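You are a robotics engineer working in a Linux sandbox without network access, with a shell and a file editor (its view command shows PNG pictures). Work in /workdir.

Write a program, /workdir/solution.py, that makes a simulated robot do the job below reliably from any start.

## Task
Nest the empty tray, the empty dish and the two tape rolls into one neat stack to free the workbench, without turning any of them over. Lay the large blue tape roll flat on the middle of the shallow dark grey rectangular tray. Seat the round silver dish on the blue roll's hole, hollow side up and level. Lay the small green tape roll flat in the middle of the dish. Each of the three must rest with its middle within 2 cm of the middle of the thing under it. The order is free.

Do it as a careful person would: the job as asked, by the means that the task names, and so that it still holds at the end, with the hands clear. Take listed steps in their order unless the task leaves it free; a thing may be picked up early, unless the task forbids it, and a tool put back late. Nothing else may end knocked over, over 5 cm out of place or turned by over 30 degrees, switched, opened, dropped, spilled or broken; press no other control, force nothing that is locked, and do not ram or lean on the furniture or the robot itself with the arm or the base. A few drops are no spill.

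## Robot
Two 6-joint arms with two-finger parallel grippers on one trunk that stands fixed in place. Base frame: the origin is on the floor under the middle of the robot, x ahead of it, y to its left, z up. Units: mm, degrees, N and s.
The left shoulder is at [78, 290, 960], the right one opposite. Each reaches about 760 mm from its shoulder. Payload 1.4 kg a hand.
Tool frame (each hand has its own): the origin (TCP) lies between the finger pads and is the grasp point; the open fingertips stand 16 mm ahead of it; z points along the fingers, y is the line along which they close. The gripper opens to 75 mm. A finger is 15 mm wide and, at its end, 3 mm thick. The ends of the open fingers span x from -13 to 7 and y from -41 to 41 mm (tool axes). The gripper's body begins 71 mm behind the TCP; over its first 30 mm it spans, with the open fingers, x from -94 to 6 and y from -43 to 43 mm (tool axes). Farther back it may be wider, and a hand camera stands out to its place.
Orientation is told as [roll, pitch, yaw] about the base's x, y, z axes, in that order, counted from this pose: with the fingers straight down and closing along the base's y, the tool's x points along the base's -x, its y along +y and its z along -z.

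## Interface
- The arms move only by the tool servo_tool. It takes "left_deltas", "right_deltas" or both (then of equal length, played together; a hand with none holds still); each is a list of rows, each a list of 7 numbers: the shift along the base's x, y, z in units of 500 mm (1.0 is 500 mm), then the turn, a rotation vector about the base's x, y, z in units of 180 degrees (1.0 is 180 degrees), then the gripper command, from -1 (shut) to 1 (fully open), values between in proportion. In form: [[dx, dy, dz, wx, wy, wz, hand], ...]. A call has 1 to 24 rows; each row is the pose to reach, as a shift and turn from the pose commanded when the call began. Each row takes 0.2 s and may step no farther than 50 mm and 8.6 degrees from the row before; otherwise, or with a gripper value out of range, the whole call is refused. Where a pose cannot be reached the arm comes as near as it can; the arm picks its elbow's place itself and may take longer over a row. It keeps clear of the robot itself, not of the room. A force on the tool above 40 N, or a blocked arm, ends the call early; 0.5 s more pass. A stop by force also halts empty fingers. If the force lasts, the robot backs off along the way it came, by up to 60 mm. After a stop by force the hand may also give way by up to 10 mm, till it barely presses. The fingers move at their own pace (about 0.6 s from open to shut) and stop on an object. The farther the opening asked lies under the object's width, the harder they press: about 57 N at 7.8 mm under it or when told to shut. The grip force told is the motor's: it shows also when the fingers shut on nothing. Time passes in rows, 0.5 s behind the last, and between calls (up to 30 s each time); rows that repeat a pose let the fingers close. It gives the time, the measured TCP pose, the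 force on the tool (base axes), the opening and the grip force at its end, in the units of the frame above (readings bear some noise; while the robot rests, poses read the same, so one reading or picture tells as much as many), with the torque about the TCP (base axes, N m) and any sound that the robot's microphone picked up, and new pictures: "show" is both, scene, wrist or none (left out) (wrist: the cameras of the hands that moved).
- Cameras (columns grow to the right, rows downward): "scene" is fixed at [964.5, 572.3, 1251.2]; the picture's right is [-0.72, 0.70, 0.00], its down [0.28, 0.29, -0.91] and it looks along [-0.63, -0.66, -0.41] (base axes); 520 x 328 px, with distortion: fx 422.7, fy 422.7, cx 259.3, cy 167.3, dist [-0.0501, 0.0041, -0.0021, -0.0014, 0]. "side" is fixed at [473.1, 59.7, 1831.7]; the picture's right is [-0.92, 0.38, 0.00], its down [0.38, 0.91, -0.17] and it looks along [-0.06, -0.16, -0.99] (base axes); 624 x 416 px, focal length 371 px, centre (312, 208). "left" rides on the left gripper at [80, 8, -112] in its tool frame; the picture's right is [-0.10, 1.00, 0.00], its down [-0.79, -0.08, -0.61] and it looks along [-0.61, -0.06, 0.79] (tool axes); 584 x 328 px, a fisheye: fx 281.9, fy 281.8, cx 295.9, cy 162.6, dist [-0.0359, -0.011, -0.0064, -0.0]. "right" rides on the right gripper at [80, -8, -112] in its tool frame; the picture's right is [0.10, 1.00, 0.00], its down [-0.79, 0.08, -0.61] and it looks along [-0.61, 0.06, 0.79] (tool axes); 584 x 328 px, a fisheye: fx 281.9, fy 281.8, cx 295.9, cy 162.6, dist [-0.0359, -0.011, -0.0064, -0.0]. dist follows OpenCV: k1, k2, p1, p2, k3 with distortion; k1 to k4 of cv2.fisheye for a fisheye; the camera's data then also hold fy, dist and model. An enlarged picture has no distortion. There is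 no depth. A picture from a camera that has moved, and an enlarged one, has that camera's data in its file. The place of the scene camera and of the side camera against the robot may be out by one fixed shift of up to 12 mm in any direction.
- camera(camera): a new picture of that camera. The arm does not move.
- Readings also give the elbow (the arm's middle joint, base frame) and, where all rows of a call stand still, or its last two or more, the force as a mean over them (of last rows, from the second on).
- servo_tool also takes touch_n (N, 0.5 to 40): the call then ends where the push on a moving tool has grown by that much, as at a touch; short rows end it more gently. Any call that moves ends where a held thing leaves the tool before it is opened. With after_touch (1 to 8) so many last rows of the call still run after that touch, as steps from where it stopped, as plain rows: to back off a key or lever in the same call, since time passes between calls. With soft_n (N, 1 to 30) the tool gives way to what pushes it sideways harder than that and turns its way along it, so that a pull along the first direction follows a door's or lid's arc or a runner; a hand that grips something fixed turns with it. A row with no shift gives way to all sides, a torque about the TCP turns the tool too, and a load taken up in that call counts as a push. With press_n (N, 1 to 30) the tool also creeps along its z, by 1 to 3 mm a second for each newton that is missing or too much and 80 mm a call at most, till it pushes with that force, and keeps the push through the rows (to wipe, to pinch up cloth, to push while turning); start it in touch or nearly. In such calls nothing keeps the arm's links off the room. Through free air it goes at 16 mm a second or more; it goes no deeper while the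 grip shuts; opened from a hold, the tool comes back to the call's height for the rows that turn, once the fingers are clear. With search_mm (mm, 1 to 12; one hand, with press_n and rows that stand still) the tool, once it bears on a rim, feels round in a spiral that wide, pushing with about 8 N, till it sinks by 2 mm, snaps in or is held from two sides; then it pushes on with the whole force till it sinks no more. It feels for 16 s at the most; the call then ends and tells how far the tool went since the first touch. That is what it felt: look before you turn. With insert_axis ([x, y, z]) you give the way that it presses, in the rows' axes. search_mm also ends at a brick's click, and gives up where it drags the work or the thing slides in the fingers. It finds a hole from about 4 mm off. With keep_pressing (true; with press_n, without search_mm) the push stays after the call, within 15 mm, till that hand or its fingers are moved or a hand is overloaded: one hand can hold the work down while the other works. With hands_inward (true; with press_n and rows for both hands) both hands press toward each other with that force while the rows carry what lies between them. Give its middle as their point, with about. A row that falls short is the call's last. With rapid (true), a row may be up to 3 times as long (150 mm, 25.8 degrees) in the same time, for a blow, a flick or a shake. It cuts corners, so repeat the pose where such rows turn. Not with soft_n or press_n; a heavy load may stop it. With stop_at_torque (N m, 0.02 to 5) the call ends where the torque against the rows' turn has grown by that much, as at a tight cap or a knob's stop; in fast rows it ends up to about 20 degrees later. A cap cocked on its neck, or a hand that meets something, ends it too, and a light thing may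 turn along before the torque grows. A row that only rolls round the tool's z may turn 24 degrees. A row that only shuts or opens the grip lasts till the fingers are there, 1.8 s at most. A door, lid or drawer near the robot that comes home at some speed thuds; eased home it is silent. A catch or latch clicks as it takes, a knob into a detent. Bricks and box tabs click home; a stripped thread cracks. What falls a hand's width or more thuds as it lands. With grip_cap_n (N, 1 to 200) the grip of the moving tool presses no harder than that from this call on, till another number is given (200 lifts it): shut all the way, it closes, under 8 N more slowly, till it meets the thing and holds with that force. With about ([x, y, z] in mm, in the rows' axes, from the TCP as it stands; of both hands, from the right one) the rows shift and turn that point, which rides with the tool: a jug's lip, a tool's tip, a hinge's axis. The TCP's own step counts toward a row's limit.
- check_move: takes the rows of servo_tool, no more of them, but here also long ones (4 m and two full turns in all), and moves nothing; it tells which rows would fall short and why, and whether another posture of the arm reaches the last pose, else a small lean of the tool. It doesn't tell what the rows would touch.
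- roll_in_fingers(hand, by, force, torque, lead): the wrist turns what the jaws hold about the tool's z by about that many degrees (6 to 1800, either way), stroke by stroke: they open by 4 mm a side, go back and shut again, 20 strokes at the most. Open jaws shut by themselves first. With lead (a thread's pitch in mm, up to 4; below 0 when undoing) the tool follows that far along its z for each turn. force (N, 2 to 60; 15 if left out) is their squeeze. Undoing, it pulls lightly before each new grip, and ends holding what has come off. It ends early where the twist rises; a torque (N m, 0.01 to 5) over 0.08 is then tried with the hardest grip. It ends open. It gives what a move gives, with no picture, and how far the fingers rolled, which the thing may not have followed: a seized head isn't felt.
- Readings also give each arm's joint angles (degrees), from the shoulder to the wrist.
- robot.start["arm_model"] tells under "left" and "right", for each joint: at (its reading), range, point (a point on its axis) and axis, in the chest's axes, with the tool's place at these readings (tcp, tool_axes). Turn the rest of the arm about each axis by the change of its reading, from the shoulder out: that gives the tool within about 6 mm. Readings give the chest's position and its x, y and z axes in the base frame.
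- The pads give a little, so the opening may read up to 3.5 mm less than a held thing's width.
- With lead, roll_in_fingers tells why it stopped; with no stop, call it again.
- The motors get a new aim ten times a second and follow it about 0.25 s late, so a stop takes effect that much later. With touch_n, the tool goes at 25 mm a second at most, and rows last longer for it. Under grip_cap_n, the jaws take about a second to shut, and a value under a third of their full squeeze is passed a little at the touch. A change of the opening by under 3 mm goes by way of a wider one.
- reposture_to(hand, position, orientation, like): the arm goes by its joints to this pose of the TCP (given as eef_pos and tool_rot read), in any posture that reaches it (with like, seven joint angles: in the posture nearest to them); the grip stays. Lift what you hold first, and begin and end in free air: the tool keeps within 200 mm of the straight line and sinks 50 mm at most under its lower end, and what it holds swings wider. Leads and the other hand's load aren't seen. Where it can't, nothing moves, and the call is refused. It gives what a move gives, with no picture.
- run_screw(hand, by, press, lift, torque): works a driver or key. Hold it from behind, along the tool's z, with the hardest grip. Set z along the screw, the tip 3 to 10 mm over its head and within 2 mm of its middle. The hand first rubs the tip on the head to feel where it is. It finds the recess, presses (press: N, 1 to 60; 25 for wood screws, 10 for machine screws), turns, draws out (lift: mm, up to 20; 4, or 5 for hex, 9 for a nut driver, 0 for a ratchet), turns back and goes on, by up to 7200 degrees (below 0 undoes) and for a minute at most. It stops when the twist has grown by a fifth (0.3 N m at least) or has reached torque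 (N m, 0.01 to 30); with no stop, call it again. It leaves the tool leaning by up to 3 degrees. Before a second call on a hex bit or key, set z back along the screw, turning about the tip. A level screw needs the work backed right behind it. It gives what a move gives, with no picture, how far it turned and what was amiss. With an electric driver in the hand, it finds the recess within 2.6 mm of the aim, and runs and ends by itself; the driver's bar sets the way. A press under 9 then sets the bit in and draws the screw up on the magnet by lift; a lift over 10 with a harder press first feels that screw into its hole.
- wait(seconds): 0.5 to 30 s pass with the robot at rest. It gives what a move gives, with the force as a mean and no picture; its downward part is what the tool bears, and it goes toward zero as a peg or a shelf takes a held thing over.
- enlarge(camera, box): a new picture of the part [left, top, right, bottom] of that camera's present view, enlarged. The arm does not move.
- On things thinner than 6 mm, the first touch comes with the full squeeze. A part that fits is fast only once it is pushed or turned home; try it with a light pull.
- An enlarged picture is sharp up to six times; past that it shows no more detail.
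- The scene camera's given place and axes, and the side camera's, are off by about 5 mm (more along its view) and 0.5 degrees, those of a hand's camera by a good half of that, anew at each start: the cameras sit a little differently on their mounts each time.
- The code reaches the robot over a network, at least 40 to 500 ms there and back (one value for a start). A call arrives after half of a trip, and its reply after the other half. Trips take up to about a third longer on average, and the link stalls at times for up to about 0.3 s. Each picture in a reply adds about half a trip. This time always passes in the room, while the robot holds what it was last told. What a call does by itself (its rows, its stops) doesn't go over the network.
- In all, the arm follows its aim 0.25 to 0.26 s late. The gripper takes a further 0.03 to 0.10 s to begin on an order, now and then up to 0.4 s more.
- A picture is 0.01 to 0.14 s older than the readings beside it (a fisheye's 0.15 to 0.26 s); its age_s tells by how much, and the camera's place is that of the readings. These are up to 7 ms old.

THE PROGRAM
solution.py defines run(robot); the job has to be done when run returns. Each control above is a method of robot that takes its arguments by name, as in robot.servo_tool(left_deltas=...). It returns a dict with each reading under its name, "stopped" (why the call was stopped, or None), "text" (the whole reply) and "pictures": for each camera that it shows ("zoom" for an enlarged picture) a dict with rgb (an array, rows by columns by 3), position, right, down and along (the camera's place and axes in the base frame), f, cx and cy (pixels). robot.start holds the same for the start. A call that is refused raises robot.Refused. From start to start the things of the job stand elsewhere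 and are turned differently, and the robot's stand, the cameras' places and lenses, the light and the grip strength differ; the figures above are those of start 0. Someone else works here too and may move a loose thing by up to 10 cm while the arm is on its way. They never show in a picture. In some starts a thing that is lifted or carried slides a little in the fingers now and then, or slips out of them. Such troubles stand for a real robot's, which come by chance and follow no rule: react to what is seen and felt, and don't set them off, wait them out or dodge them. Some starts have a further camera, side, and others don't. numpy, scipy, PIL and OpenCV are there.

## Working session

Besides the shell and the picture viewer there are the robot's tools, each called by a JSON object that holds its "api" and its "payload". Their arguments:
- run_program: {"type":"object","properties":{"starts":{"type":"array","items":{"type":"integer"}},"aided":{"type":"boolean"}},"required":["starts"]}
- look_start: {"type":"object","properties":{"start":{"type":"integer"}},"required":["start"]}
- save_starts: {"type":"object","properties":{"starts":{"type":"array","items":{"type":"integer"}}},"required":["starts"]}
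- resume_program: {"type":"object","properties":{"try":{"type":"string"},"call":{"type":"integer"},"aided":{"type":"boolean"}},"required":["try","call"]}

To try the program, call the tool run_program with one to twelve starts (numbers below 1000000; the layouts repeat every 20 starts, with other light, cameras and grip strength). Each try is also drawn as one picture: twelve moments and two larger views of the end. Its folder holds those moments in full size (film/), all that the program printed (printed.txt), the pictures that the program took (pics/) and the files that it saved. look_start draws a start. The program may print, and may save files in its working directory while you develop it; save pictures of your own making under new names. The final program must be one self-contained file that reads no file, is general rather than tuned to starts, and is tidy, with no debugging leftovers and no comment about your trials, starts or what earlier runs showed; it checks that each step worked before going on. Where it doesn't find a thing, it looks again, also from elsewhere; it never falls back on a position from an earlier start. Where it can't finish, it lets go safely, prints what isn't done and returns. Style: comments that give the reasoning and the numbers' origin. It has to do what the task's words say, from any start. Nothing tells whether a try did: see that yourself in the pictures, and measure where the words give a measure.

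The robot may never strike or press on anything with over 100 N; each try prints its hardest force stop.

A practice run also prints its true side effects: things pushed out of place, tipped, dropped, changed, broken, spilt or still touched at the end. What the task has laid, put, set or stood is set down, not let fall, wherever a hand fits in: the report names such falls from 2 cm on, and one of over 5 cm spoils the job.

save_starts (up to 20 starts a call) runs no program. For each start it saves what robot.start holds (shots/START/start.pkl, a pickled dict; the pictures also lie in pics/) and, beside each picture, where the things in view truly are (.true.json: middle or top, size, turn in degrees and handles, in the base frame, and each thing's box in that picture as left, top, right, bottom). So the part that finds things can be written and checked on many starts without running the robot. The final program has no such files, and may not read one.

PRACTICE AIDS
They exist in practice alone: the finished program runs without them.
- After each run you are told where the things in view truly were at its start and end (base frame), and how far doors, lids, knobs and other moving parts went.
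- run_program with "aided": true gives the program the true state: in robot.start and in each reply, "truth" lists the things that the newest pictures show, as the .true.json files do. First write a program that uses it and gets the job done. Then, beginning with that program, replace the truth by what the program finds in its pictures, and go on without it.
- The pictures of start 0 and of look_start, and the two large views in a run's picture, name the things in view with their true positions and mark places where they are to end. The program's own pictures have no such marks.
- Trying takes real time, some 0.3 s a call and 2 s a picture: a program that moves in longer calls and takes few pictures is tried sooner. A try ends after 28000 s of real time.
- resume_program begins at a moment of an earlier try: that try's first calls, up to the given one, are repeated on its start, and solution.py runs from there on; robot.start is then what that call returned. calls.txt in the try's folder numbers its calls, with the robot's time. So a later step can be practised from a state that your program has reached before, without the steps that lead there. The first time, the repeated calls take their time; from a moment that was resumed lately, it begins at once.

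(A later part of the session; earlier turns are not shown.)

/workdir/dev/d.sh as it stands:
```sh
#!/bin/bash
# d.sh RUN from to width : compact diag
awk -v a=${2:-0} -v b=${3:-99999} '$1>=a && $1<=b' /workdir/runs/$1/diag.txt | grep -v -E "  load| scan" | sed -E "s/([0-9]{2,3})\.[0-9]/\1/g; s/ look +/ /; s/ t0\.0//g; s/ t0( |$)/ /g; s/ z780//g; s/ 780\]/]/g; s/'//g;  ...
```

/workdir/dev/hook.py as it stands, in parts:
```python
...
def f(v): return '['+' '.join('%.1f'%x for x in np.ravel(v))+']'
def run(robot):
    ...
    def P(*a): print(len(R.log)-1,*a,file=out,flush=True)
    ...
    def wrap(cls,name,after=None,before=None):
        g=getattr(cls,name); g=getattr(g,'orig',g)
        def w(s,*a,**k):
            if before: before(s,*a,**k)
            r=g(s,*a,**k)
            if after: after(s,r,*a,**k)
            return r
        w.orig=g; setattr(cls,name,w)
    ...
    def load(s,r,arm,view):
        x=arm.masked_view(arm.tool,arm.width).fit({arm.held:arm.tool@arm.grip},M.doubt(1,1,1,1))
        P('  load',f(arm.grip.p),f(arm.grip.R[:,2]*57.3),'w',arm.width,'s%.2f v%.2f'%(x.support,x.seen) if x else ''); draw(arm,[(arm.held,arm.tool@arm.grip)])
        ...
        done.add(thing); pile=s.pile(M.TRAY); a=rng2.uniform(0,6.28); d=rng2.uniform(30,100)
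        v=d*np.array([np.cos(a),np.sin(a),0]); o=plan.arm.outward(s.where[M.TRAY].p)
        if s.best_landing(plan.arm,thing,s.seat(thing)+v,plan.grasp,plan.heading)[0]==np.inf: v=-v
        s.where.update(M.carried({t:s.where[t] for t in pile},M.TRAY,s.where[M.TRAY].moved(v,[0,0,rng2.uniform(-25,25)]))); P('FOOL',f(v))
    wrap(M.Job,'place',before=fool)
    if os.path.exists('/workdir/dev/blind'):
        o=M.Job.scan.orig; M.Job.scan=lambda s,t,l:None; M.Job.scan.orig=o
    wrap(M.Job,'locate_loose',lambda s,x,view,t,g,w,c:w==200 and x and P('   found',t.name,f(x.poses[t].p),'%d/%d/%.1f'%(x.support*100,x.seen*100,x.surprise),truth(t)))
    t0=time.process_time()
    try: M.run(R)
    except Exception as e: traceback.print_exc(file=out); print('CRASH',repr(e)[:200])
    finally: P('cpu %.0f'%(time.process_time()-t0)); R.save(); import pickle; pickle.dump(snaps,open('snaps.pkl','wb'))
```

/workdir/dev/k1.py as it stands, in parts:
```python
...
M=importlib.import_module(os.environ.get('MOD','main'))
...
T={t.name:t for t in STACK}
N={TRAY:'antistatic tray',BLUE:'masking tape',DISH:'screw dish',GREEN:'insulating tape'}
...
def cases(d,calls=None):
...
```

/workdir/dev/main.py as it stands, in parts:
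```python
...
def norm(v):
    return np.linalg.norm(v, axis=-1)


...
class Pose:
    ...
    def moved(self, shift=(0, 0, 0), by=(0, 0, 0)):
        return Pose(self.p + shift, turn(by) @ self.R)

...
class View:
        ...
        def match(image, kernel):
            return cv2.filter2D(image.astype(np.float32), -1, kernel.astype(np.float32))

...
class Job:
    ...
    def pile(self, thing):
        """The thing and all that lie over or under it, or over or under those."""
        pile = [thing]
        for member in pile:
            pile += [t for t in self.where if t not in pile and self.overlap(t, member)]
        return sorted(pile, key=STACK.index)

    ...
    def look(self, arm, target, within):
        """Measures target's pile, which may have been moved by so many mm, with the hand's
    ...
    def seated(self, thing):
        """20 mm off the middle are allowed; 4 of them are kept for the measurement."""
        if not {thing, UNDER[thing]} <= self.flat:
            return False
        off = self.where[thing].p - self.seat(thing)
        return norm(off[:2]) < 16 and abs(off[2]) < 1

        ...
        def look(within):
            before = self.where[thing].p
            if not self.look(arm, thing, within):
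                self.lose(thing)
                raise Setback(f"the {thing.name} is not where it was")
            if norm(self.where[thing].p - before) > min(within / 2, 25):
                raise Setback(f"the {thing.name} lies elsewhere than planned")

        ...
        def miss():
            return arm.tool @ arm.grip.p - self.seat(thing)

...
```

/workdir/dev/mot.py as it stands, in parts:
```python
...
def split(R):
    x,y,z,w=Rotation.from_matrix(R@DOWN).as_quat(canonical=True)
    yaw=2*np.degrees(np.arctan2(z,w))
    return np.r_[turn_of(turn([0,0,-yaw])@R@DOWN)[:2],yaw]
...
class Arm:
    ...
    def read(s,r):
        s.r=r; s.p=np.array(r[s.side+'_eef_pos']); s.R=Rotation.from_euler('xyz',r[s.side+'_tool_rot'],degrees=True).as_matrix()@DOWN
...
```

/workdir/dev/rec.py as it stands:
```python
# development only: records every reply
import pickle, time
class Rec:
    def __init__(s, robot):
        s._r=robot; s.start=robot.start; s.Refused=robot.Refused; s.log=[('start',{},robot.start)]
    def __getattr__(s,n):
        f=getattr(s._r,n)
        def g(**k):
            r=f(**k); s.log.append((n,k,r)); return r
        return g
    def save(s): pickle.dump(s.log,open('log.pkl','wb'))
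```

{"api": "run_program", "payload": {"starts": [2010,2212,212,32,35,25], "aided": true}}

```text
start 2010: the program ran to its end; ended at 293 s after 186 calls; force stops 0; side effects: none; picture: runs/034_start2010/film.png
truly, at the start (base frame, mm): masking tape middle [686.0, -125.0, 792.0], turned -20.0 degrees; antistatic tray middle [640.0, 43.0, 788.0], turned 85.0 degrees; screw dish middle [510.0, 368.0, 794.0], turned 114.0 degrees; insulating tape middle [428.0, -56.0, 789.0], turned 48.0 degrees; six-pin plug middle [660.0, -490.0, 785.0], turned -90.0 degrees; spare eight-pin plug middle [658.0, -396.0, 785.0], turned -90.0 degrees
truly, at the end (base frame, mm): masking tape middle [642.0, 43.0, 798.0], turned -80.0 degrees; antistatic tray middle [640.0, 43.0, 788.0], turned 86.0 degrees; screw dish middle [642.0, 41.0, 825.0], turned 150.0 degrees; insulating tape middle [642.0, 42.0, 826.0], turned 24.0 degrees
truly, parts that move: bench socket switch turns from -12 (shut) to 12 (open) degrees: -12 at the start, -12 to -12 on the way, -12 at the end; power supply switch turns from -12 (shut) to 12 (open) degrees: -12 at the start, -12 to -12 on the way, -12 at the end
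Looking again: the right arm reaches less far than planned
Looking again: the blue roll lies elsewhere than planned
The stack is complete.

start 2212: the program ran to its end; ended at 259 s after 169 calls; force stops 0; side effects: none; picture: runs/034_start2212/film.png
truly, at the start (base frame, mm): masking tape middle [654.0, -200.0, 792.0], turned 77.0 degrees; antistatic tray middle [694.0, 34.0, 788.0], turned -96.0 degrees; screw dish middle [555.0, 204.0, 794.0], turned -19.0 degrees; insulating tape middle [439.0, 44.0, 789.0], turned 105.0 degrees
truly, at the end (base frame, mm): masking tape middle [693.0, 37.0, 798.0], turned 61.0 degrees; antistatic tray middle [694.0, 34.0, 788.0], turned -96.0 degrees; screw dish middle [694.0, 36.0, 825.0], turned 30.0 degrees; insulating tape middle [690.0, 40.0, 826.0], turned 81.0 degrees
truly, parts that move: bench socket switch turns from -12 (shut) to 12 (open) degrees: -12 at the start, -12 to -12 on the way, -12 at the end; spare plug latch turns from 0 (shut) to 14 (open) degrees: -0 at the start, -0 to -0 on the way, -0 at the end; six-pin plug latch turns from 0 (shut) to 14 (open) degrees: -0 at the start, -0 to -0 on the way, -0 at the end; power supply switch turns from -12 (shut) to 12 (open) degrees: -12 at the start, -12 to -12 on the way, -12 at the end
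The stack is complete.

start 212: the program ran to its end; ended at 292 s after 188 calls; force stops 0; side effects: none; picture: runs/034_start212/film.png
truly, at the start (base frame, mm): masking tape middle [654.0, -200.0, 792.0], turned 77.0 degrees; antistatic tray middle [694.0, 34.0, 788.0], turned -96.0 degrees; screw dish middle [555.0, 204.0, 794.0], turned -19.0 degrees; insulating tape middle [439.0, 44.0, 789.0], turned 105.0 degrees
truly, at the end (base frame, mm): masking tape middle [694.0, 35.0, 798.0], turned 58.0 degrees; antistatic tray middle [694.0, 34.0, 788.0], turned -96.0 degrees; screw dish middle [694.0, 35.0, 825.0], turned 30.0 degrees; insulating tape middle [692.0, 39.0, 826.0], turned 81.0 degrees
truly, parts that move: power supply switch turns from -12 (shut) to 12 (open) degrees: -12 at the start, -12 to -12 on the way, -12 at the end; bench socket switch turns from -12 (shut) to 12 (open) degrees: -12 at the start, -12 to -12 on the way, -12 at the end; spare plug latch turns from 0 (shut) to 14 (open) degrees: -0 at the start, -0 to -0 on the way, -0 at the end; six-pin plug latch turns from 0 (shut) to 14 (open) degrees: -0 at the start, -0 to -0 on the way, -0 at the end
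Looking again: the blue roll is not where it was
The stack is complete.

start 32: the program ran to its end; ended at 262 s after 170 calls; force stops 0; side effects: none; picture: runs/034_start32/film.png
truly, at the start (base frame, mm): masking tape middle [654.0, -200.0, 792.0], turned 77.0 degrees; antistatic tray middle [694.0, 34.0, 788.0], turned -96.0 degrees; screw dish middle [555.0, 204.0, 794.0], turned -19.0 degrees; insulating tape middle [439.0, 44.0, 789.0], turned 105.0 degrees
truly, at the end (base frame, mm): masking tape middle [694.0, 36.0, 798.0], turned 63.0 degrees; antistatic tray middle [694.0, 34.0, 788.0], turned -96.0 degrees; screw dish middle [695.0, 35.0, 825.0], turned 30.0 degrees; insulating tape middle [693.0, 37.0, 826.0], turned 81.0 degrees
truly, parts that move: bench socket switch turns from -12 (shut) to 12 (open) degrees: -12 at the start, -12 to -12 on the way, -12 at the end; spare plug latch turns from 0 (shut) to 14 (open) degrees: -0 at the start, -0 to -0 on the way, -0 at the end; six-pin plug latch turns from 0 (shut) to 14 (open) degrees: -0 at the start, -0 to -0 on the way, -0 at the end; power supply switch turns from -12 (shut) to 12 (open) degrees: -12 at the start, -12 to -12 on the way, -12 at the end
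The stack is complete.

start 35: the program ran to its end; ended at 197 s after 138 calls; force stops 0; side effects: none; picture: runs/034_start35/film.png
truly, at the start (base frame, mm): masking tape middle [498.0, -162.0, 792.0], turned -124.0 degrees; antistatic tray middle [366.0, 54.0, 788.0], turned -104.0 degrees; screw dish middle [373.0, 267.0, 794.0], turned 32.0 degrees; insulating tape middle [369.0, -153.0, 789.0], turned -92.0 degrees; six-pin plug latch middle [562.0, -490.0, 792.0], turned to -0.0 degrees (shut 0.0, open 14.0); six-pin plug middle [560.0, -490.0, 785.0], turned -90.0 degrees; two-pin plug middle [561.0, -506.0, 785.0], turned -90.0 degrees; spare eight-pin plug middle [558.0, -396.0, 785.0], turned -90.0 degrees; usb stick middle [555.0, -615.0, 784.0], turned -160.0 degrees; spare plug lead middle [591.0, -440.0, 784.0]; spare plug lead middle [594.0, -438.0, 783.0]; spare plug lead middle [596.0, -437.0, 782.0]; spare plug lead middle [598.0, -435.0, 782.0]; mains lead middle [661.0, 207.0, 790.0]; wall plug middle [610.0, 420.0, 835.0], turned -90.0 degrees
truly, at the end (base frame, mm): masking tape middle [368.0, 56.0, 798.0], turned -58.0 degrees; antistatic tray middle [366.0, 54.0, 788.0], turned -104.0 degrees; screw dish middle [365.0, 57.0, 825.0], turned 32.0 degrees; insulating tape middle [365.0, 57.0, 826.0], turned -91.0 degrees; six-pin plug latch middle [562.0, -490.0, 792.0], turned to -0.0 degrees (shut 0.0, open 14.0); spare eight-pin plug middle [558.0, -396.0, 785.0], turned -90.0 degrees; six-pin plug middle [560.0, -490.0, 785.0], turned -90.0 degrees; two-pin plug middle [561.0, -506.0, 785.0], turned -90.0 degrees; spare plug lead middle [591.0, -440.0, 784.0]; spare plug lead middle [594.0, -438.0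, 783.0]; spare plug lead middle [596.0, -437.0, 782.0]; spare plug lead middle [598.0, -435.0, 782.0]; usb stick middle [555.0, -615.0, 784.0], turned -160.0 degrees
truly, parts that move: six-pin plug latch turns from 0 (shut) to 14 (open) degrees: -0 at the start, -0 to -0 on the way, -0 at the end; spare plug latch turns from 0 (shut) to 14 (open) degrees: -0 at the start, -0 to -0 on the way, -0 at the end
Looking again: the green roll lies elsewhere than planned
The stack is complete.

start 25: the program ran to its end; ended at 182 s after 138 calls; force stops 0; side effects: none; picture: runs/034_start25/film.png
truly, at the start (base frame, mm): masking tape middle [599.0, -122.0, 792.0], turned -60.0 degrees; antistatic tray middle [386.0, 100.0, 788.0], turned 72.0 degrees; screw dish middle [384.0, 416.0, 794.0], turned 118.0 degrees; insulating tape middle [420.0, -45.0, 789.0], turned 22.0 degrees; six-pin plug middle [560.0, -440.0, 785.0], turned -90.0 degrees; two-pin plug middle [561.0, -456.0, 785.0], turned -90.0 degrees; spare eight-pin plug middle [558.0, -346.0, 785.0], turned -90.0 degrees; usb stick middle [555.0, -565.0, 784.0], turned -160.0 degrees; spare plug lead middle [591.0, -390.0, 784.0]; spare plug lead middle [594.0, -388.0, 783.0]; mains lead middle [661.0, 257.0, 790.0]; spare plug lead middle [596.0, -387.0, 782.0]; spare plug lead middle [598.0, -385.0, 782.0]; wall plug middle [610.0, 470.0, 835.0], turned -90.0 degrees
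truly, at the end (base frame, mm): masking tape middle [387.0, 103.0, 798.0], turned -71.0 degrees; antistatic tray middle [386.0, 100.0, 788.0], turned 72.0 degrees; screw dish middle [386.0, 104.0, 825.0], turned 119.0 degrees; insulating tape middle [385.0, 104.0, 826.0], turned 23.0 degrees; six-pin plug middle [560.0, -440.0, 785.0], turned -90.0 degrees; two-pin plug middle [561.0, -456.0, 785.0], turned -90.0 degrees; spare eight-pin plug middle [558.0, -346.0, 785.0], turned -90.0 degrees; wall plug middle [610.0, 470.0, 835.0], turned -90.0 degrees; usb stick middle [555.0, -565.0, 784.0], turned -160.0 degrees; spare plug lead middle [591.0, -390.0, 784.0]; spare plug lead middle [594.0, -388.0, 783.0]; spare plug lead middle [596.0, -387.0, 782.0]; spare plug lead middle [598.0, -385.0, 782.0]
truly, parts that move: power supply switch turns from -12 (shut) to 12 (open) degrees: -12 at the start, -12 to -12 on the way, -12 at the end; bench socket switch turns from -12 (shut) to 12 (open) degrees: -12 at the start, -12 to -12 on the way, -12 at the end; spare plug latch turns from 0 (shut) to 14 (open) degrees: -0 at the start, -0 to -0 on the way, -0 at the end; six-pin plug latch turns from 0 (shut) to 14 (open) degrees: -0 at the start, -0 to -0 on the way, -0 at the end
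The stack is complete.
```

```bash
cd /workdir/dev; python3 - <<'EOF'
import glob,re,numpy as np
for d in sorted(glob.glob('../runs/034*')):
    Z=[]
    for l in open(d+'/moves.txt'):
        m=re.match(r'(\d+) (\w) (\w+) by \[(.*?)\] miss \[(.*?)\] st (\S+)',l)
        by=np.array(m[4].split(),float); miss=np.array(m[5].split(),float)
        if m[3]=='settle' and np.linalg.norm(by)>12: Z.append((miss[2],int(m[1]),float(m[6])))
    z=np.array([x[0] for x in Z]); print(d[8:],len(Z),np.percentile(z,[0,10,50,90,100]).round(1),min(Z),max(Z))
EOF
sed -n 12,30p ../runs/034_start2010/moves.txt | cut -c1-100; grep -h "let go" ../runs/034*/diag.txt | cut -c1-110
```

```text
034_start2010 50 [-4.6 -1.8 -0.   1.4  8.5] (np.float64(-4.6), 29, 0.46) (np.float64(8.5), 40, 0.0)
034_start212 40 [-7.4 -2.7 -0.2  1.2  4.3] (np.float64(-7.4), 124, 0.0) (np.float64(4.3), 83, 0.0)
034_start2212 41 [-3.7 -1.6 -0.1  1.6  5.7] (np.float64(-3.7), 107, 0.0) (np.float64(5.7), 109, 0.0)
034_start25 43 [-1.8 -0.8 -0.1  0.4  4.3] (np.float64(-1.8), 20, 0.0) (np.float64(4.3), 28, 0.0)
034_start32 40 [-2.8 -1.6  0.   2.1  4.7] (np.float64(-2.8), 66, 0.0) (np.float64(4.7), 111, 0.0)
034_start35 30 [-3.6 -1.3  0.1  1.   4.5] (np.float64(-3.6), 21, 0.17) (np.float64(4.5), 28, 0.0)
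16 r ease by [-1.1 0.6 -1.1] miss [-0.9 0.3 -0.2 -0.2 0.3 0.2] st 0.70 [-0.0 -0.2 0.0 -0.1 0.1 -0.1]
18 r settle by [4.3 2.1 2.0] miss [0.6 -0.1 1.6 -0.2 -0.1 0.2] st 0.77 [-0.0 -0.2 0.2 -0.1 0.1 -0.1]
20 r ease by [0.7 1.0 -8.0] miss [1.1 -0.4 2.4 0.2 -0.1 -0.0] st 0.79 [-0.0 -0.2 0.2 -0.2 0.1 -0.1] 
21 r ease by [-1.1 0.4 -8.0] miss [-0.4 -0.0 0.7 -0.1 -0.2 -0.0] st 0.77 [-0.0 -0.2 0.1 -0.1 0.1 -0.
22 r ease by [0.4 0.0 -8.0] miss [-0.0 -0.1 1.7 0.2 -0.1 0.0] st 0.78 [-0.0 -0.1 0.1 -0.1 0.1 -0.1] 
23 r ease by [0.0 0.1 -8.0] miss [-0.8 0.2 -2.9 -0.1 0.4 -0.1] st 0.78 [-0.0 -0.2 0.1 -0.1 0.1 -0.1]
26 r pick by [0.0 0.0 24.0] miss [0.0 -0.2 0.2 0.0 -0.1 0.0] st 0.82 [-0.0 -0.1 0.1 -0.0 0.1 -0.1] 
28 r settle by [-18.4 15.7 20.5] miss [-0.3 -0.0 -3.2 0.2 -0.2 0.4] st 0.64 [0.0 -0.1 -0.1 0.0 -0.0 
29 r settle by [-18.0 15.8 3.4] miss [-2.5 -0.6 -4.6 -0.0 0.6 -0.1] st 0.46 [0.0 -0.1 -0.3 0.1 -0.0 
30 r settle by [-15.9 16.3 4.6] miss [0.0 0.2 0.3 0.1 0.1 0.2] st 0.29 [0.0 -0.1 -0.2 0.0 -0.1 -0.1]
31 r settle by [-18.4 15.6 -0.3] miss [-0.1 0.7 -0.1 0.2 0.2 0.3] st 0.13 [0.0 -0.2 -0.2 -0.0 -0.2 -
32 r settle by [-18.3 15.0 0.1] miss [-0.6 1.4 0.4 0.1 -0.1 0.2] st 0.00 [-0.0 -0.2 -0.2 0.0 -0.2 -0
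33 r settle by [-17.7 14.4 -0.5] miss [-0.4 0.0 -0.3 -0.0 0.3 0.2] st 0.00 [0.0 -0.2 -0.2 -0.0 -0.3 
34 r settle by [-18.0 15.7 0.3] miss [-0.7 1.5 -0.3 -0.3 -0.1 0.1] st 0.00 [-0.1 -0.2 -0.1 -0.1 -0.2
35 r settle by [-17.7 14.3 0.2] miss [-0.4 1.3 0.4 -0.1 -0.1 0.1] st 0.00 [-0.1 -0.2 -0.1 -0.1 -0.2 
36 r settle by [-18.0 14.4 -0.4] miss [-0.0 -0.1 -0.5 0.2 0.1 -0.0] st 0.00 [-0.1 -0.2 -0.1 -0.1 -0.
37 r settle by [-18.3 15.9 0.5] miss [-0.4 -0.4 0.7 0.1 -0.1 0.0] st 0.00 [-0.1 -0.2 -0.2 -0.0 -0.2 
38 r settle by [-18.0 16.1 -0.7] miss [-1.4 -0.6 -0.1 -0.1 0.0 -0.0] st 0.00 [-0.1 -0.1 -0.2 -0.0 -0
39 r settle by [-17.0 16.4 0.1] miss [-1.0 -0.8 0.1 0.2 0.0 -0.0] st 0.00 [-0.1 -0.1 -0.3 -0.0 -0.2 
50  let go [0.8 -50.1 31.9] strain 0.00 trim [-1.3 -2.1 -4.7] F [2.5, 2.0, 0.2]
93  let go [0.5 -41.9 -56.2] strain 0.40 trim [4.3 -2.2 -0.2] F [-7.0, 1.7, -0.3]
139  let go [-27.6 -10.0 50.2] strain 0.08 trim [2.5 -1.2 2.9] F [-5.4, 0.5, -1.1]
180  let go [-0.1 -46.6 -23.9] strain 0.23 trim [0.3 0.4 -5.4] F [1.2, -0.3, 1.8]
54  let go [0.2 -38.0 -7.8] strain 0.00 trim [-1.8 -2.3 -5.0] F [-0.1, -0.1, 1.5]
103  let go [1.1 -52.0 -48.3] strain 0.70 trim [1.0 -5.1 -0.1] F [-12.5, 5.1, 0.8]
142  let go [-29.0 -19.6 60.7] strain 0.55 trim [6.5 -2.4 8.8] F [4.2, -1.8, 0.3]
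181  let go [0.2 -53.5 -24.1] strain 0.58 trim [2.7 -1.1 -2.5] F [-12.5, 4.7, 0.2]
39  let go [0.4 -38.2 -16.1] strain 0.00 trim [-4.6 -1.6 -6.5] F [2.0, 1.6, 2.5]
86  let go [-0.5 -51.6 -47.9] strain 0.73 trim [4.1 -0.4 0.8] F [5.7, -2.6, 0.7]
122  let go [-28.5 -18.8 60.9] strain 0.64 trim [6.0 -1.3 3.2] F [-1.8, 0.6, 0.5]
162  let go [-0.0 -55.9 -24.0] strain 0.43 trim [0.2 1.8 -8.2] F [-0.5, -0.7, 2.5]
45  let go [0.6 -35.0 31.9] strain 0.00 trim [-0.8 -4.2 -9.7] F [-1.7, -4.1, 1.2]
92  let go [-27.7 -9.8 18.4] strain 0.00 trim [2.2 -2.9 1.3] F [1.2, 0.1, 0.6]
133  let go [-0.2 -19.9 -0.1] strain 0.00 trim [-0.8 -0.7 -4.2] F [0.1, -0.7, 3.3]
37  let go [0.9 -38.7 -16.3] strain 0.00 trim [-3.2 -3.0 -5.0] F [-1.0, 0.4, 0.7]
88  let go [0.3 -51.8 -48.2] strain 0.73 trim [4.0 -2.7 1.7] F [-9.3, 3.1, 0.3]
123  let go [-28.2 -17.8 61.2] strain 0.71 trim [6.2 -0.5 13.7] F [8.3, -4.5, -0.8]
163  let go [-0.2 -52.5 -23.9] strain 0.71 trim [2.4 -0.2 -2.0] F [-15.2, 6.2, -0.2]
47  let go [1.3 -13.5 112.0] strain 0.00 trim [-2.4 -3.1 -9.4] F [-1.1, -1.7, 2.4]
86  let go [-27.2 -9.4 18.2] strain 0.27 trim [3.1 -2.7 1.7] F [-0.4, -1.2, 1.2]
132  let go [0.3 -19.6 -0.1] strain 0.01 trim [-0.2 -0.6 -5.5] F [-0.6, -0.8, 1.2]
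```

View /workdir/runs/034_start2212/film.png

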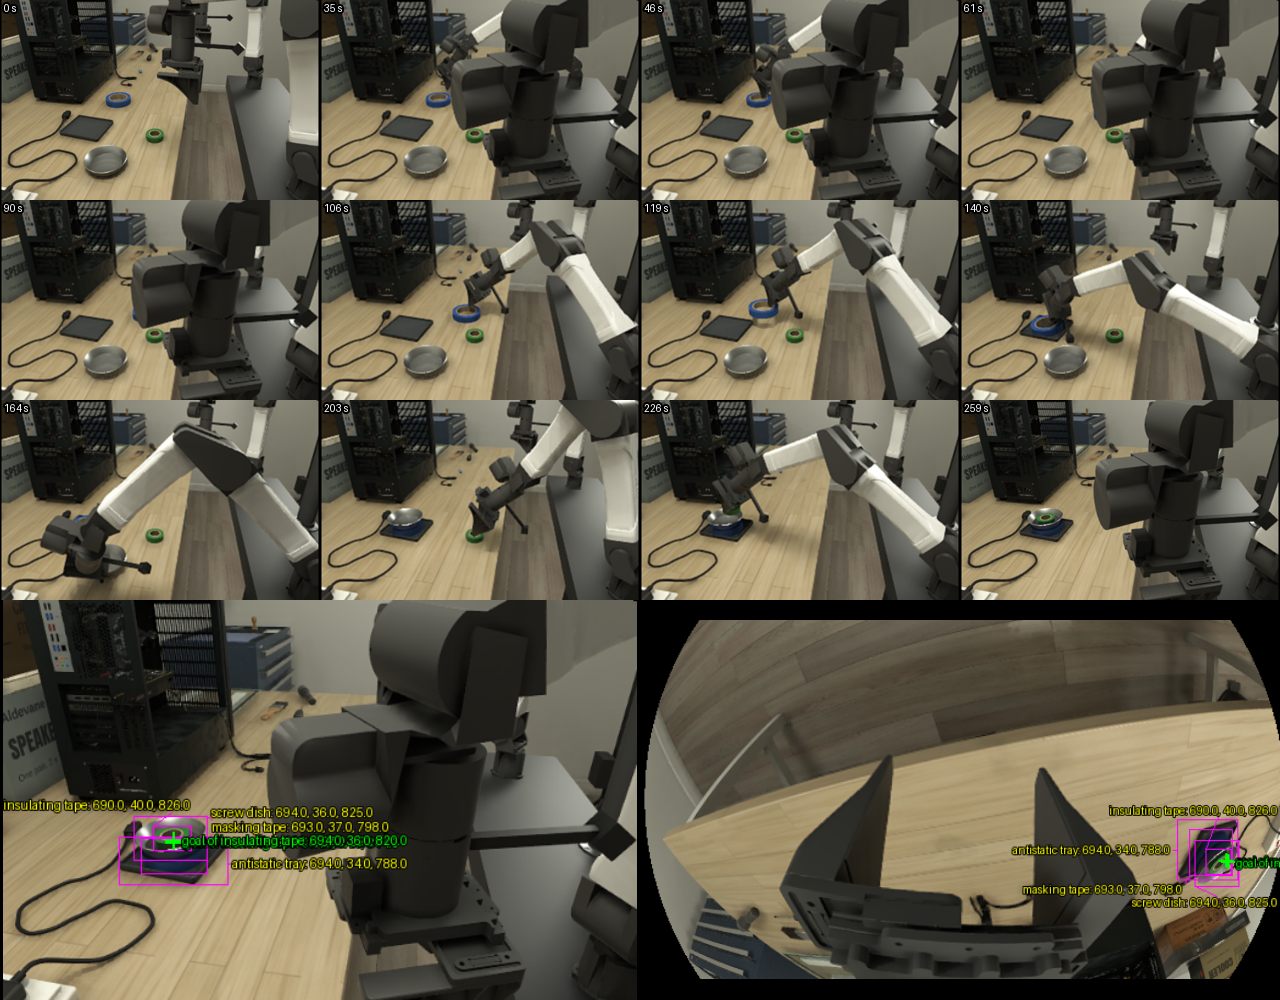

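```bash
cd /workdir/dev; cp main.py main_v12.py; python3 - <<'EOF'
s=open('hook.py').read()
s=s.replace("    t0=time.process_time()\n","""    seat0=getattr(M.Job.seat,'orig',M.Job.seat); M.Job.seat=seat0
    if os.path.exists('/workdir/dev/shove'):
        a=rng2.uniform(1.57,4.7); off=[22*np.array([np.cos(a),np.sin(a),0])]
        def seat(s,t): return seat0(s,t)+(off[0] if t is M.DISH else 0)
        seat.orig=seat0; M.Job.seat=seat
        def undo(s,thing):
            if thing is M.GREEN and off[0].any() and s.seated(M.DISH) and M.DISH in s.pile(thing):
                for t in (M.DISH,M.GREEN): s.where[t]=s.where[t].moved(-off[0])
                P('SHOVE',f(off[0])); off[0]=np.zeros(3)
        wrap(M.Job,'inspect',before=undo)
    t0=time.process_time()
""")
open('hook.py','w').write(s)
EOF
touch shove
```

```text
(no output)
```

{"api": "run_program", "payload": {"starts": [25,201,32], "aided": true}}

```text
start 25: the program ran to its end; ended at 319 s after 244 calls; force stops 0; side effects: none; picture: runs/035_start25/film.png
truly, at the start (base frame, mm): masking tape middle [599.0, -122.0, 792.0], turned -60.0 degrees; antistatic tray middle [386.0, 100.0, 788.0], turned 72.0 degrees; screw dish middle [384.0, 416.0, 794.0], turned 118.0 degrees; insulating tape middle [420.0, -45.0, 789.0], turned 22.0 degrees; six-pin plug middle [560.0, -440.0, 785.0], turned -90.0 degrees; two-pin plug middle [561.0, -456.0, 785.0], turned -90.0 degrees; spare eight-pin plug middle [558.0, -346.0, 785.0], turned -90.0 degrees; usb stick middle [555.0, -565.0, 784.0], turned -160.0 degrees; spare plug lead middle [591.0, -390.0, 784.0]; spare plug lead middle [594.0, -388.0, 783.0]; mains lead middle [661.0, 257.0, 790.0]; spare plug lead middle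 [596.0, -387.0, 782.0]; spare plug lead middle [598.0, -385.0, 782.0]; wall plug middle [610.0, 470.0, 835.0], turned -90.0 degrees
truly, at the end (base frame, mm): masking tape middle [388.0, 100.0, 798.0], turned -71.0 degrees; antistatic tray middle [386.0, 100.0, 788.0], turned 72.0 degrees; screw dish middle [387.0, 102.0, 825.0], turned 119.0 degrees; insulating tape middle [386.0, 102.0, 826.0], turned 54.0 degrees; six-pin plug middle [560.0, -440.0, 785.0], turned -90.0 degrees; two-pin plug middle [561.0, -456.0, 785.0], turned -90.0 degrees; spare eight-pin plug middle [558.0, -346.0, 785.0], turned -90.0 degrees; wall plug middle [610.0, 470.0, 835.0], turned -90.0 degrees; usb stick middle [555.0, -565.0, 784.0], turned -160.0 degrees; spare plug lead middle [591.0, -390.0, 784.0]; spare plug lead middle [594.0, -388.0, 783.0]; spare plug lead middle [596.0, -387.0, 782.0]; spare plug lead middle [598.0, -385.0, 782.0]
truly, parts that move: power supply switch turns from -12 (shut) to 12 (open) degrees: -12 at the start, -12 to -12 on the way, -12 at the end; bench socket switch turns from -12 (shut) to 12 (open) degrees: -12 at the start, -12 to -12 on the way, -12 at the end; spare plug latch turns from 0 (shut) to 14 (open) degrees: -0 at the start, -0 to -0 on the way, -0 at the end; six-pin plug latch turns from 0 (shut) to 14 (open) degrees: -0 at the start, -0 to -0 on the way, -0 at the end
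The stack is complete.

start 201: the program ran to its end; ended at 325 s after 237 calls; force stops 0; side effects: none; picture: runs/035_start201/film.png
truly, at the start (base frame, mm): masking tape middle [564.0, -246.0, 792.0], turned -24.0 degrees; antistatic tray middle [530.0, -2.0, 788.0], turned -174.0 degrees; screw dish middle [418.0, 284.0, 794.0], turned -11.0 degrees; insulating tape middle [375.0, -156.0, 789.0], turned -130.0 degrees; six-pin plug middle [610.0, -490.0, 785.0], turned -90.0 degrees; two-pin plug middle [611.0, -506.0, 785.0], turned -90.0 degrees; spare plug latch middle [610.0, -396.0, 792.0], turned to -0.0 degrees (shut 0.0, open 14.0); spare eight-pin plug middle [608.0, -396.0, 785.0], turned -90.0 degrees; usb stick middle [605.0, -615.0, 784.0], turned -160.0 degrees; spare plug lead middle [641.0, -440.0, 784.0]; spare plug lead middle [644.0, -438.0, 783.0]; spare plug lead middle [646.0, -437.0, 782.0]; spare plug lead middle [648.0, -435.0, 782.0]; mains lead middle [711.0, 207.0, 790.0]
truly, at the end (base frame, mm): masking tape middle [532.0, 0.0, 798.0], turned 17.0 degrees; antistatic tray middle [530.0, -2.0, 788.0], turned -174.0 degrees; screw dish middle [529.0, -1.0, 825.0], turned -85.0 degrees; insulating tape middle [530.0, 0.0, 826.0], turned -98.0 degrees; spare plug latch middle [610.0, -396.0, 792.0], turned to -0.0 degrees (shut 0.0, open 14.0); spare eight-pin plug middle [608.0, -396.0, 785.0], turned -90.0 degrees; six-pin plug middle [610.0, -490.0, 785.0], turned -90.0 degrees; two-pin plug middle [611.0, -506.0, 785.0], turned -90.0 degrees; wall plug middle [660.0, 420.0, 835.0], turned -90.0 degrees; spare plug lead middle [641.0, -440.0, 784.0]; spare plug lead middle [644.0, -438.0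, 783.0]; spare plug lead middle [646.0, -437.0, 782.0]; spare plug lead middle [648.0, -435.0, 782.0]; usb stick middle [605.0, -615.0, 784.0], turned -160.0 degrees
truly, parts that move: spare plug latch turns from 0 (shut) to 14 (open) degrees: -0 at the start, -0 to -0 on the way, -0 at the end; six-pin plug latch turns from 0 (shut) to 14 (open) degrees: -0 at the start, -0 to -0 on the way, -0 at the end; power supply switch turns from -12 (shut) to 12 (open) degrees: -12 at the start, -12 to -12 on the way, -12 at the end; bench socket switch turns from -12 (shut) to 12 (open) degrees: -12 at the start, -12 to -12 on the way, -12 at the end
The stack is complete.

start 32: the program ran to its end; ended at 346 s after 225 calls; force stops 0; side effects: none; picture: runs/035_start32/film.png
truly, at the start (base frame, mm): masking tape middle [654.0, -200.0, 792.0], turned 77.0 degrees; antistatic tray middle [694.0, 34.0, 788.0], turned -96.0 degrees; screw dish middle [555.0, 204.0, 794.0], turned -19.0 degrees; insulating tape middle [439.0, 44.0, 789.0], turned 105.0 degrees
truly, at the end (base frame, mm): masking tape middle [693.0, 34.0, 798.0], turned 72.0 degrees; antistatic tray middle [694.0, 34.0, 788.0], turned -96.0 degrees; screw dish middle [677.0, 41.0, 825.0], turned 23.0 degrees; insulating tape middle [675.0, 44.0, 826.0], turned 81.0 degrees
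truly, parts that move: bench socket switch turns from -12 (shut) to 12 (open) degrees: -12 at the start, -12 to -12 on the way, -12 at the end; spare plug latch turns from 0 (shut) to 14 (open) degrees: -0 at the start, -0 to -0 on the way, -0 at the end; six-pin plug latch turns from 0 (shut) to 14 (open) degrees: -0 at the start, -0 to -0 on the way, -0 at the end; power supply switch turns from -12 (shut) to 12 (open) degrees: -12 at the start, -12 to -12 on the way, -12 at the end
Looking again: stopped in row 1 (left hand): the held thing left the tool; the commanded pose is now the measured one
Looking again: stopped in row 1 (left hand): the held thing left the tool; the commanded pose is now the measured one
The stack is complete.
```

```bash
cd /workdir/dev; rm shove; ./d.sh 035_start32 90 999 200 | grep -v " C de" ; grep -E "^(1[4-9][0-9]) " ../runs/035_start32/moves.txt | cut -c1-90 | grep -v ease
```

```text
94 SETBACK stopped in row 1 (left hand): the held thing left the tool; the commanded pose is now the measured one
98 found blue roll [516 -104 775] 97/100/0.8 T[521 -101] 
98 survey [522 -98 823] {bl: [516 -104 775]t1T[521 -101] t0}
102 l F de[-0.0 -0.0 0.0 0.0] b:96/93/0.3 | bl [516 -106 777] t0.8 T[521 -101] 
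103 l F de[1.7 -0.1 -0.1 0.0] b:92/92/0.8 | bl [516 -106] T[521 -101] 
103 SHIFT blue roll left cost 2.3 [0.0 -50 0.0] head -24 None
105 l F de[-0.4 -0.2 -0.2 0.0] b:90/100/0.9 | bl [517 -107] T[521 -101] 
134 l F de[0.7 -0.1 0.1 0.1] t:90/43/0.2 | tr [681 51] T[694 34] | H bl [674 105 810] t4.6 T[675 107] z805 t4
139 l F de[0.7 -0.2 0.3 -0.0] t:100/61/4.0 | tr [695 32] T[694 34] | H bl [642 158 835] t0.2 T[642 158] z833 
148 let go [2.9 -51 -33] strain 0.71 trim [9.1 3.0 4.4] F [-4.5, 1.4, 1.3]
152 l F de[1.1 -0.2 -0.1 -0.1] t+b:90/166/1.6 t:90/42/0.5 b:95/100/0.7 | bl [692 31 787] t0.7 T[693 34] z786 
152 SHIFT dish left cost 0.1 [-31 -9.0 2.8] head 16 None
154 l F de[0.2 0.3 0.2 0.1] d:75/100/0.5 | di [554 205] T[555 204] 
174 l F de[-0.1 -0.0 -0.0 0.0] t+b:92/134/0.3 | bl [696 31 786] T[693 34] z786 | H di [560 146 803] t1.6 T[560 147] z797 t2
181 let go [-29 -8.5 58] strain 0.39 trim [4.2 1.3 7.4] F [-5.4, 1.8, -1.3]
185 l F de[0.0 -0.3 0.3 0.3] t+b+d:81/125/0.9 t+b:88/54/0.5 d:81/76/0.8 | di [673 35 809] t0.6 T[677 41] z811 
185 SHIFT green roll left cost 3.1 [0.0 -50 0.0] head 0 None
187 l F de[1.7 -0.2 -0.3 0.1] g:98/100/0.5 | gr [438 37] T[439 44] 
209 l F de[0.1 -0.1 0.2 -0.0] t+b+d:89/105/0.5 | di [677 40 811] T[677 41] z811 | H gr [675 36 856] t5.8 T[671 38] z859 t1
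219 let go [-0.3 -55 -23] strain 0.20 trim [5.1 1.3 0.1] F [-0.4, 0.8, 1.2]
221 SHOVE [-20 7.5 0.0]
223 l F de[-0.4 -0.3 0.2 -0.1] t+b+d+g:69/259/1.0 t+b:92/51/0.3 g:90/83/0.5 d:85/66/0.5 | gr [673 39 814] t0.7 T[675 44] z817 
225 cpu 60
140 l place by [49.9 -125.2 -14.8] miss [-1.6 -2.0 0.9 -0.1 0.1 -0.1] st 0.77 [0.4 -0.2 -0
150 l let_go by [-0.9 -1.4 36.0] miss [-0.3 1.1 -2.1 0.1 0.1 -0.0] st 0.81 [0.4 -0.1 -0.8 
151 l fly by [-142.9 110.0 48.5] miss [-1.3 1.4 -2.1 0.0 -0.1 -0.0] st 0.90 [0.4 0.1 -0.8 
153 l fly by [0.7 219.0 -72.2] miss [0.5 1.3 -2.1 0.2 -0.0 -0.2] st 0.00 [0.3 -0.0 -0.7 0.
155 l pick by [5.9 -41.9 14.5] miss [-3.2 -0.4 -4.3 -0.4 0.6 -0.3] st 0.00 [0.3 -0.1 -0.8 
165 l pick by [0.0 0.0 24.0] miss [-2.6 0.9 -5.6 0.7 0.9 0.1] st 0.00 [0.3 -0.1 -0.8 0.5 -
167 l settle by [0.0 0.0 18.2] miss [-2.3 0.1 -1.8 -0.0 0.1 0.0] st 0.00 [0.3 -0.1 -0.8 0.
168 l settle by [-1.3 -14.1 2.0] miss [-4.0 -0.7 -4.5 -0.2 0.8 -0.2] st 0.00 [0.3 -0.2 -0.
169 l settle by [0.4 -13.3 4.6] miss [-2.9 -0.1 -3.9 -0.2 1.0 -0.1] st 0.00 [0.3 -0.3 -0.8
170 l settle by [-0.7 -13.9 4.1] miss [-1.4 -0.7 -1.2 -0.1 0.3 -0.3] st 0.00 [0.3 -0.3 -0.
171 l settle by [-2.2 -13.3 1.4] miss [-1.7 0.4 -2.3 -0.4 0.2 -0.3] st 0.00 [0.2 -0.4 -0.8
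172 l settle by [-1.9 -14.4 2.5] miss [-2.7 -1.0 -2.4 -0.1 0.6 -0.1] st 0.00 [0.3 -0.4 -0.
173 l settle by [-0.9 -13.0 2.4] miss [-1.8 0.3 -2.7 -0.3 0.2 -0.1] st 0.00 [0.2 -0.4 -0.8
175 l place by [114.8 -106.2 25.9] miss [-2.8 0.6 0.9 0.0 -0.1 -0.1] st 0.55 [0.2 -0.2 -0.
183 l let_go by [-13.2 8.8 28.9] miss [-1.2 -0.8 -3.0 0.1 0.3 0.2] st 0.30 [0.2 -0.3 -0.8 
184 l fly by [-84.2 25.1 31.5] miss [-3.6 0.4 -3.9 0.5 0.6 0.3] st 0.90 [0.3 -0.2 -0.8 0.8
186 l fly by [-109.2 -50.9 -58.1] miss [-1.0 -2.5 -0.6 -0.1 0.1 0.4] st 0.00 [0.4 -0.3 -0.
188 l pick by [21.7 -12.7 -3.1] miss [-0.3 -1.6 -0.3 -0.0 0.2 0.2] st 0.00 [0.5 -0.4 -0.5 
197 l pick by [0.0 0.0 24.0] miss [1.0 0.1 -1.7 0.2 0.2 -0.2] st 0.00 [0.5 -0.7 -0.4 0.2 0
199 l settle by [23.3 -0.0 5.6] miss [3.6 -1.9 4.5 -0.5 -0.8 0.6] st 0.00 [0.5 -0.7 -0.3 0
```

```bash
cd /workdir/dev; ./d.sh 035_start32 0 94 200 | grep -v " C de" ; grep -E " load" ../runs/035_start32/diag.txt | cut -c1-100| head -12; python3 - <<'EOF'
import pickle,numpy as np
log=pickle.load(open('../runs/035_start32/log.pkl','rb'))
for i,l in enumerate(log):
    if l[2].get('stopped'):
        for k in range(i-4,i+1):
            r=log[k][2]; print(k,r['t'],r['left_eef_pos'],r['left_width'],r['left_grip_force'],r['left_wrist_force'],r['stopped'])
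EOF
grep -c "left the tool" ../runs/*_start32/printed.txt
```

```text
3 l F de[-1.4 1.4 0.3 -4.4] t:91/72/0.9 | tr [695 29] T[694 34] 
3 SHIFT blue roll right cost 1.0 [0.0 -38 0.0] head -16 [ 500. -100. 780.]
7 r F de[-4.3 0.0 1.8 0.0] b:98/100/0.6 | bl [658 -199] T[654 -200] 
39 let go [0.5 -38 -16] strain 0.00 trim [-3.0 -0.9 -4.9] F [2.2, 1.2, 2.6]
43 r F de[0.1 -0.0 -0.0 0.0] b:97/81/0.4 | bl [502 -97 779] t0.3 T[503 -101] 
44 r F de[0.1 0.1 0.0 0.2] b:97/81/0.1 | bl [502 -96] T[503 -101] 
44 SHIFT blue roll left cost 4.9 [0.0 -50 0.0] head -24 None
48 l F de[-4.2 0.9 -0.1 -0.2] b:90/98/1.0 | bl [500 -108] T[503 -101] 
67 SETBACK stopped in row 1 (left hand): the held thing left the tool; the commanded pose is now the measured one
71 found blue roll [518 -101 777] 97/100/0.5 T[522 -96] 
71 survey [536 -80 824] {bl: [518 -101 777]t1T[522 -96] t0}
73 l F de[-0.0 0.0 -0.0 -0.0] b:97/98/0.1 | bl [517 -104 778] t0.9 T[522 -96] 
74 l F de[1.3 0.2 -0.1 0.2] b:97/98/0.7 | bl [517 -102] T[522 -96] 
74 SHIFT blue roll left cost 3.8 [0.0 -50 0.0] head -24 None
76 l F de[-0.8 -0.1 -0.1 -0.1] b:90/100/1.0 | bl [519 -102] T[522 -96] 
94 SETBACK stopped in row 1 (left hand): the held thing left the tool; the commanded pose is now the measured one
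20   load [9.0 45.9 17.6] [-35.2 -0.2 -45.2] w 18.6 s0.90 v0.67
65   load [13.8 45.1 12.0] [-43.9 -0.3 -36.8] w 18.6 s0.72 v0.77
92   load [14.1 45.3 11.8] [-44.5 0.0 -36.0] w 18.9 s0.69 v0.77
121   load [14.1 45.2 13.4] [-43.8 -0.3 -37.0] w 18.3 s0.71 v0.78
134   load [22.5 45.1 26.6] [-41.1 2.1 -39.9] w 15.5 s0.93 v0.78
139   load [22.5 45.2 26.4] [-41.1 2.0 -39.8] w 15.5 s0.91 v0.78
143   load [23.8 45.3 25.7] [-42.9 2.1 -37.9] w 15.2 s0.94 v0.76
166   load [2.6 -42.5 54.0] [-7.8 -26.1 -50.4] w 4.3 s0.89 v0.72
174   load [6.1 -37.4 58.4] [-7.2 -27.6 -49.7] w 3.7 s0.93 v0.73
178   load [6.2 -37.5 59.3] [-8.1 -27.2 -49.8] w 3.4 s0.90 v0.73
198   load [8.2 -0.3 16.6] [-44.5 0.2 -36.1] w 59.2 s0.64 v0.61
209   load [9.1 0.0 20.5] [-47.9 -0.7 -31.5] w 59.2 s0.69 v0.67
63 114.7 [478.5, -145.9, 805.9] 18.6 53.4 [-0.5, 0.7, 1.3] None
64 115.9 [478.5, -146.6, 829.2] 18.6 54.0 [0.6, -1.3, -4.3] None
65 116.8 [478.4, -146.7, 829.1] 18.6 54.7 [-1.7, -0.4, -3.2] None
66 118.8 [498.1, -134.1, 838.6] 21.4 0.1 [6.3, -8.2, -1.3] None
67 120.0 [514.1, -119.0, 851.0] 0.0 42.2 [0.0, 0.4, -0.9] stopped in row 1 (left hand): the held thing left the tool; the commanded pose is now the measured one
90 155.1 [496.9, -140.1, 804.8] 18.9 53.9 [-3.0, 2.3, 1.2] None
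91 156.4 [496.7, -140.7, 825.2] 18.9 54.2 [-0.1, 0.1, -4.3] None
92 157.2 [496.7, -140.6, 824.9] 18.9 54.1 [-0.6, -0.1, -3.5] None
93 159.5 [498.7, -141.4, 841.3] 0.0 41.8 [5.4, -7.2, -3.3] None
94 160.4 [503.8, -139.4, 849.8] 0.0 41.5 [-2.1, 2.9, 1.7] stopped in row 1 (left hand): the held thing left the tool; the commanded pose is now the measured one
../runs/015_start32/printed.txt:0
../runs/026_start32/printed.txt:0
../runs/027_start32/printed.txt:0
../runs/034_start32/printed.txt:0
../runs/035_start32/printed.txt:2
```

```bash
cd /workdir/dev; D=$(grep -l DROP ../runs/*/diag.txt | xargs -n1 dirname | while read d; do [ -f $d/snaps.pkl ] && echo $d; done); echo $D | wc -w
cat > k13.py <<'EOF'
# looks with a partly level pile: old against new anchor
from k1 import *
from multiprocessing import Pool
def one(d):
    out=[]
    for s,j,a,rep in cases(d):
        t=T[s['target']]; pile=set(j.pile(t))
        if not (pile&j.flat and pile-j.flat): continue
        try: ok=j.look(a,t,130 if s['fresh'] else 30)
        except Setback as e: ok=None
        tr={x['name']:np.array(x['centre'][:2]) for x in rep.get('truth',[]) if 'centre' in x}
        out.append(((d[8:],s['call']),ok,{x.name:j.where[x].p for x in pile},{x.name:tr.get(N[x]) for x in pile}))
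    return out
if __name__=='__main__':
    pickle.dump(sum(Pool(2).map(one,sys.argv[1:],1),[]),open('k13_%s.pkl'%M.__name__,'wb'))
EOF
time (MOD=main timeout 280 python3 k13.py $D; MOD=main_v11b timeout 280 python3 k13.py $D); python3 - <<'EOF'
import pickle,numpy as np
A=pickle.load(open('k13_main.pkl','rb')); B=pickle.load(open('k13_main_v11b.pkl','rb')); print(len(A))
for a,b in zip(A,B):
    if a[1]!=b[1] or any(np.linalg.norm(a[2][n]-b[2][n])>2 for n in a[2]):
        print(a[0],a[1],b[1],[(n,a[2][n].round(),b[2][n].round(),a[3][n]) for n in a[2]])
EOF
```

```text
16
246
('017_start60', 47) True True [('tray', array([613.,  31., 780.]), array([618.,  15., 780.]), array([615.,  18.])), ('blue roll', array([597., -39., 795.]), array([597., -39., 795.]), array([593., -37.]))]
('017_start61', 119) True True [('dish', array([535.,   2., 813.]), array([534.,   0., 812.]), array([531.,  -4.])), ('tray', array([535.,   5., 780.]), array([534.,   3., 780.]), array([530.,  -1.])), ('blue roll', array([537.,   2., 786.]), array([536.,   0., 786.]), array([532.,  -4.]))]
('017_start62', 128) True True [('dish', array([490., 124., 811.]), array([490., 124., 811.]), array([491., 118.])), ('tray', array([485., 126., 780.]), array([489., 127., 780.]), array([490., 121.])), ('blue roll', array([486., 124., 786.]), array([490., 124., 786.]), array([491., 118.]))]
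('017_start68', 45) True True [('tray', array([390.,  69., 780.]), array([393.,  72., 780.]), array([394.,  67.])), ('blue roll', array([435., -12., 791.]), array([436., -12., 792.]), array([438., -19.]))]
('019_start64', 56) True True [('tray', array([654., -65., 780.]), array([650., -69., 780.]), array([647., -66.])), ('blue roll', array([ 622., -141.,  793.]), array([ 622., -141.,  792.]), array([ 614., -142.]))]
('019_start69', 27) True True [('tray', array([600., -39., 780.]), array([578., -48., 780.]), array([575., -55.])), ('blue roll', array([ 568., -118.,  802.]), array([ 567., -118.,  797.]), array([ 565., -124.]))]
('019_start69', 91) True True [('dish', array([560.,  24., 802.]), array([558.,  26., 802.]), array([561.,  22.])), ('tray', array([576., -50., 780.]), array([575., -48., 780.]), array([575., -55.])), ('blue roll', array([577., -52., 786.]), array([577., -50., 786.]), array([579., -58.]))]
real	5m25.277s
user	9m48.201s
sys	0m3.203s
```

```bash
cd /workdir/dev; grep -h -E "^47  look" ../runs/017_start60/diag.txt | cut -c1-120; grep -h -E "^27  look" ../runs/019_start69/diag.txt | cut -c1-120;  grep -h -E "^45  look" ../runs/017_start68/diag.txt | cut -c1-120; grep -h -E "^56  look" ../runs/019_start64/diag.txt | cut -c1-120
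```

```text
47  look l C  de[0.5 -0.0 -0.1 -0.2] t+b:96/112/0.7 t:- b:95/81/0.1 | bl [597.2 -39.0 797.0] t0.2 T[593.0 -37.0] z796 t0
27  look r F  de[-1.5 -0.1 0.2 0.1] t+b:88/171/0.5 t:79/59/0.4 b:81/100/0.6 | bl [567.0 -117.6 797.1] t0.4 T[565.0 -124.
45  look r C  de[1.5 -0.3 -0.1 -0.4] t+b:99/120/0.2 t:100/17/0.6 b:97/78/0.2 | bl [435.9 -12.3 792.4] t11.2 T[438.0 -19.
56  look r C  de[-1.5 0.1 0.3 0.4] t+b:76/154/0.8 t:93/66/0.6 b:68/85/0.5 | bl [621.7 -141.5 791.9] t13.0 T[614.0 -142.0
```

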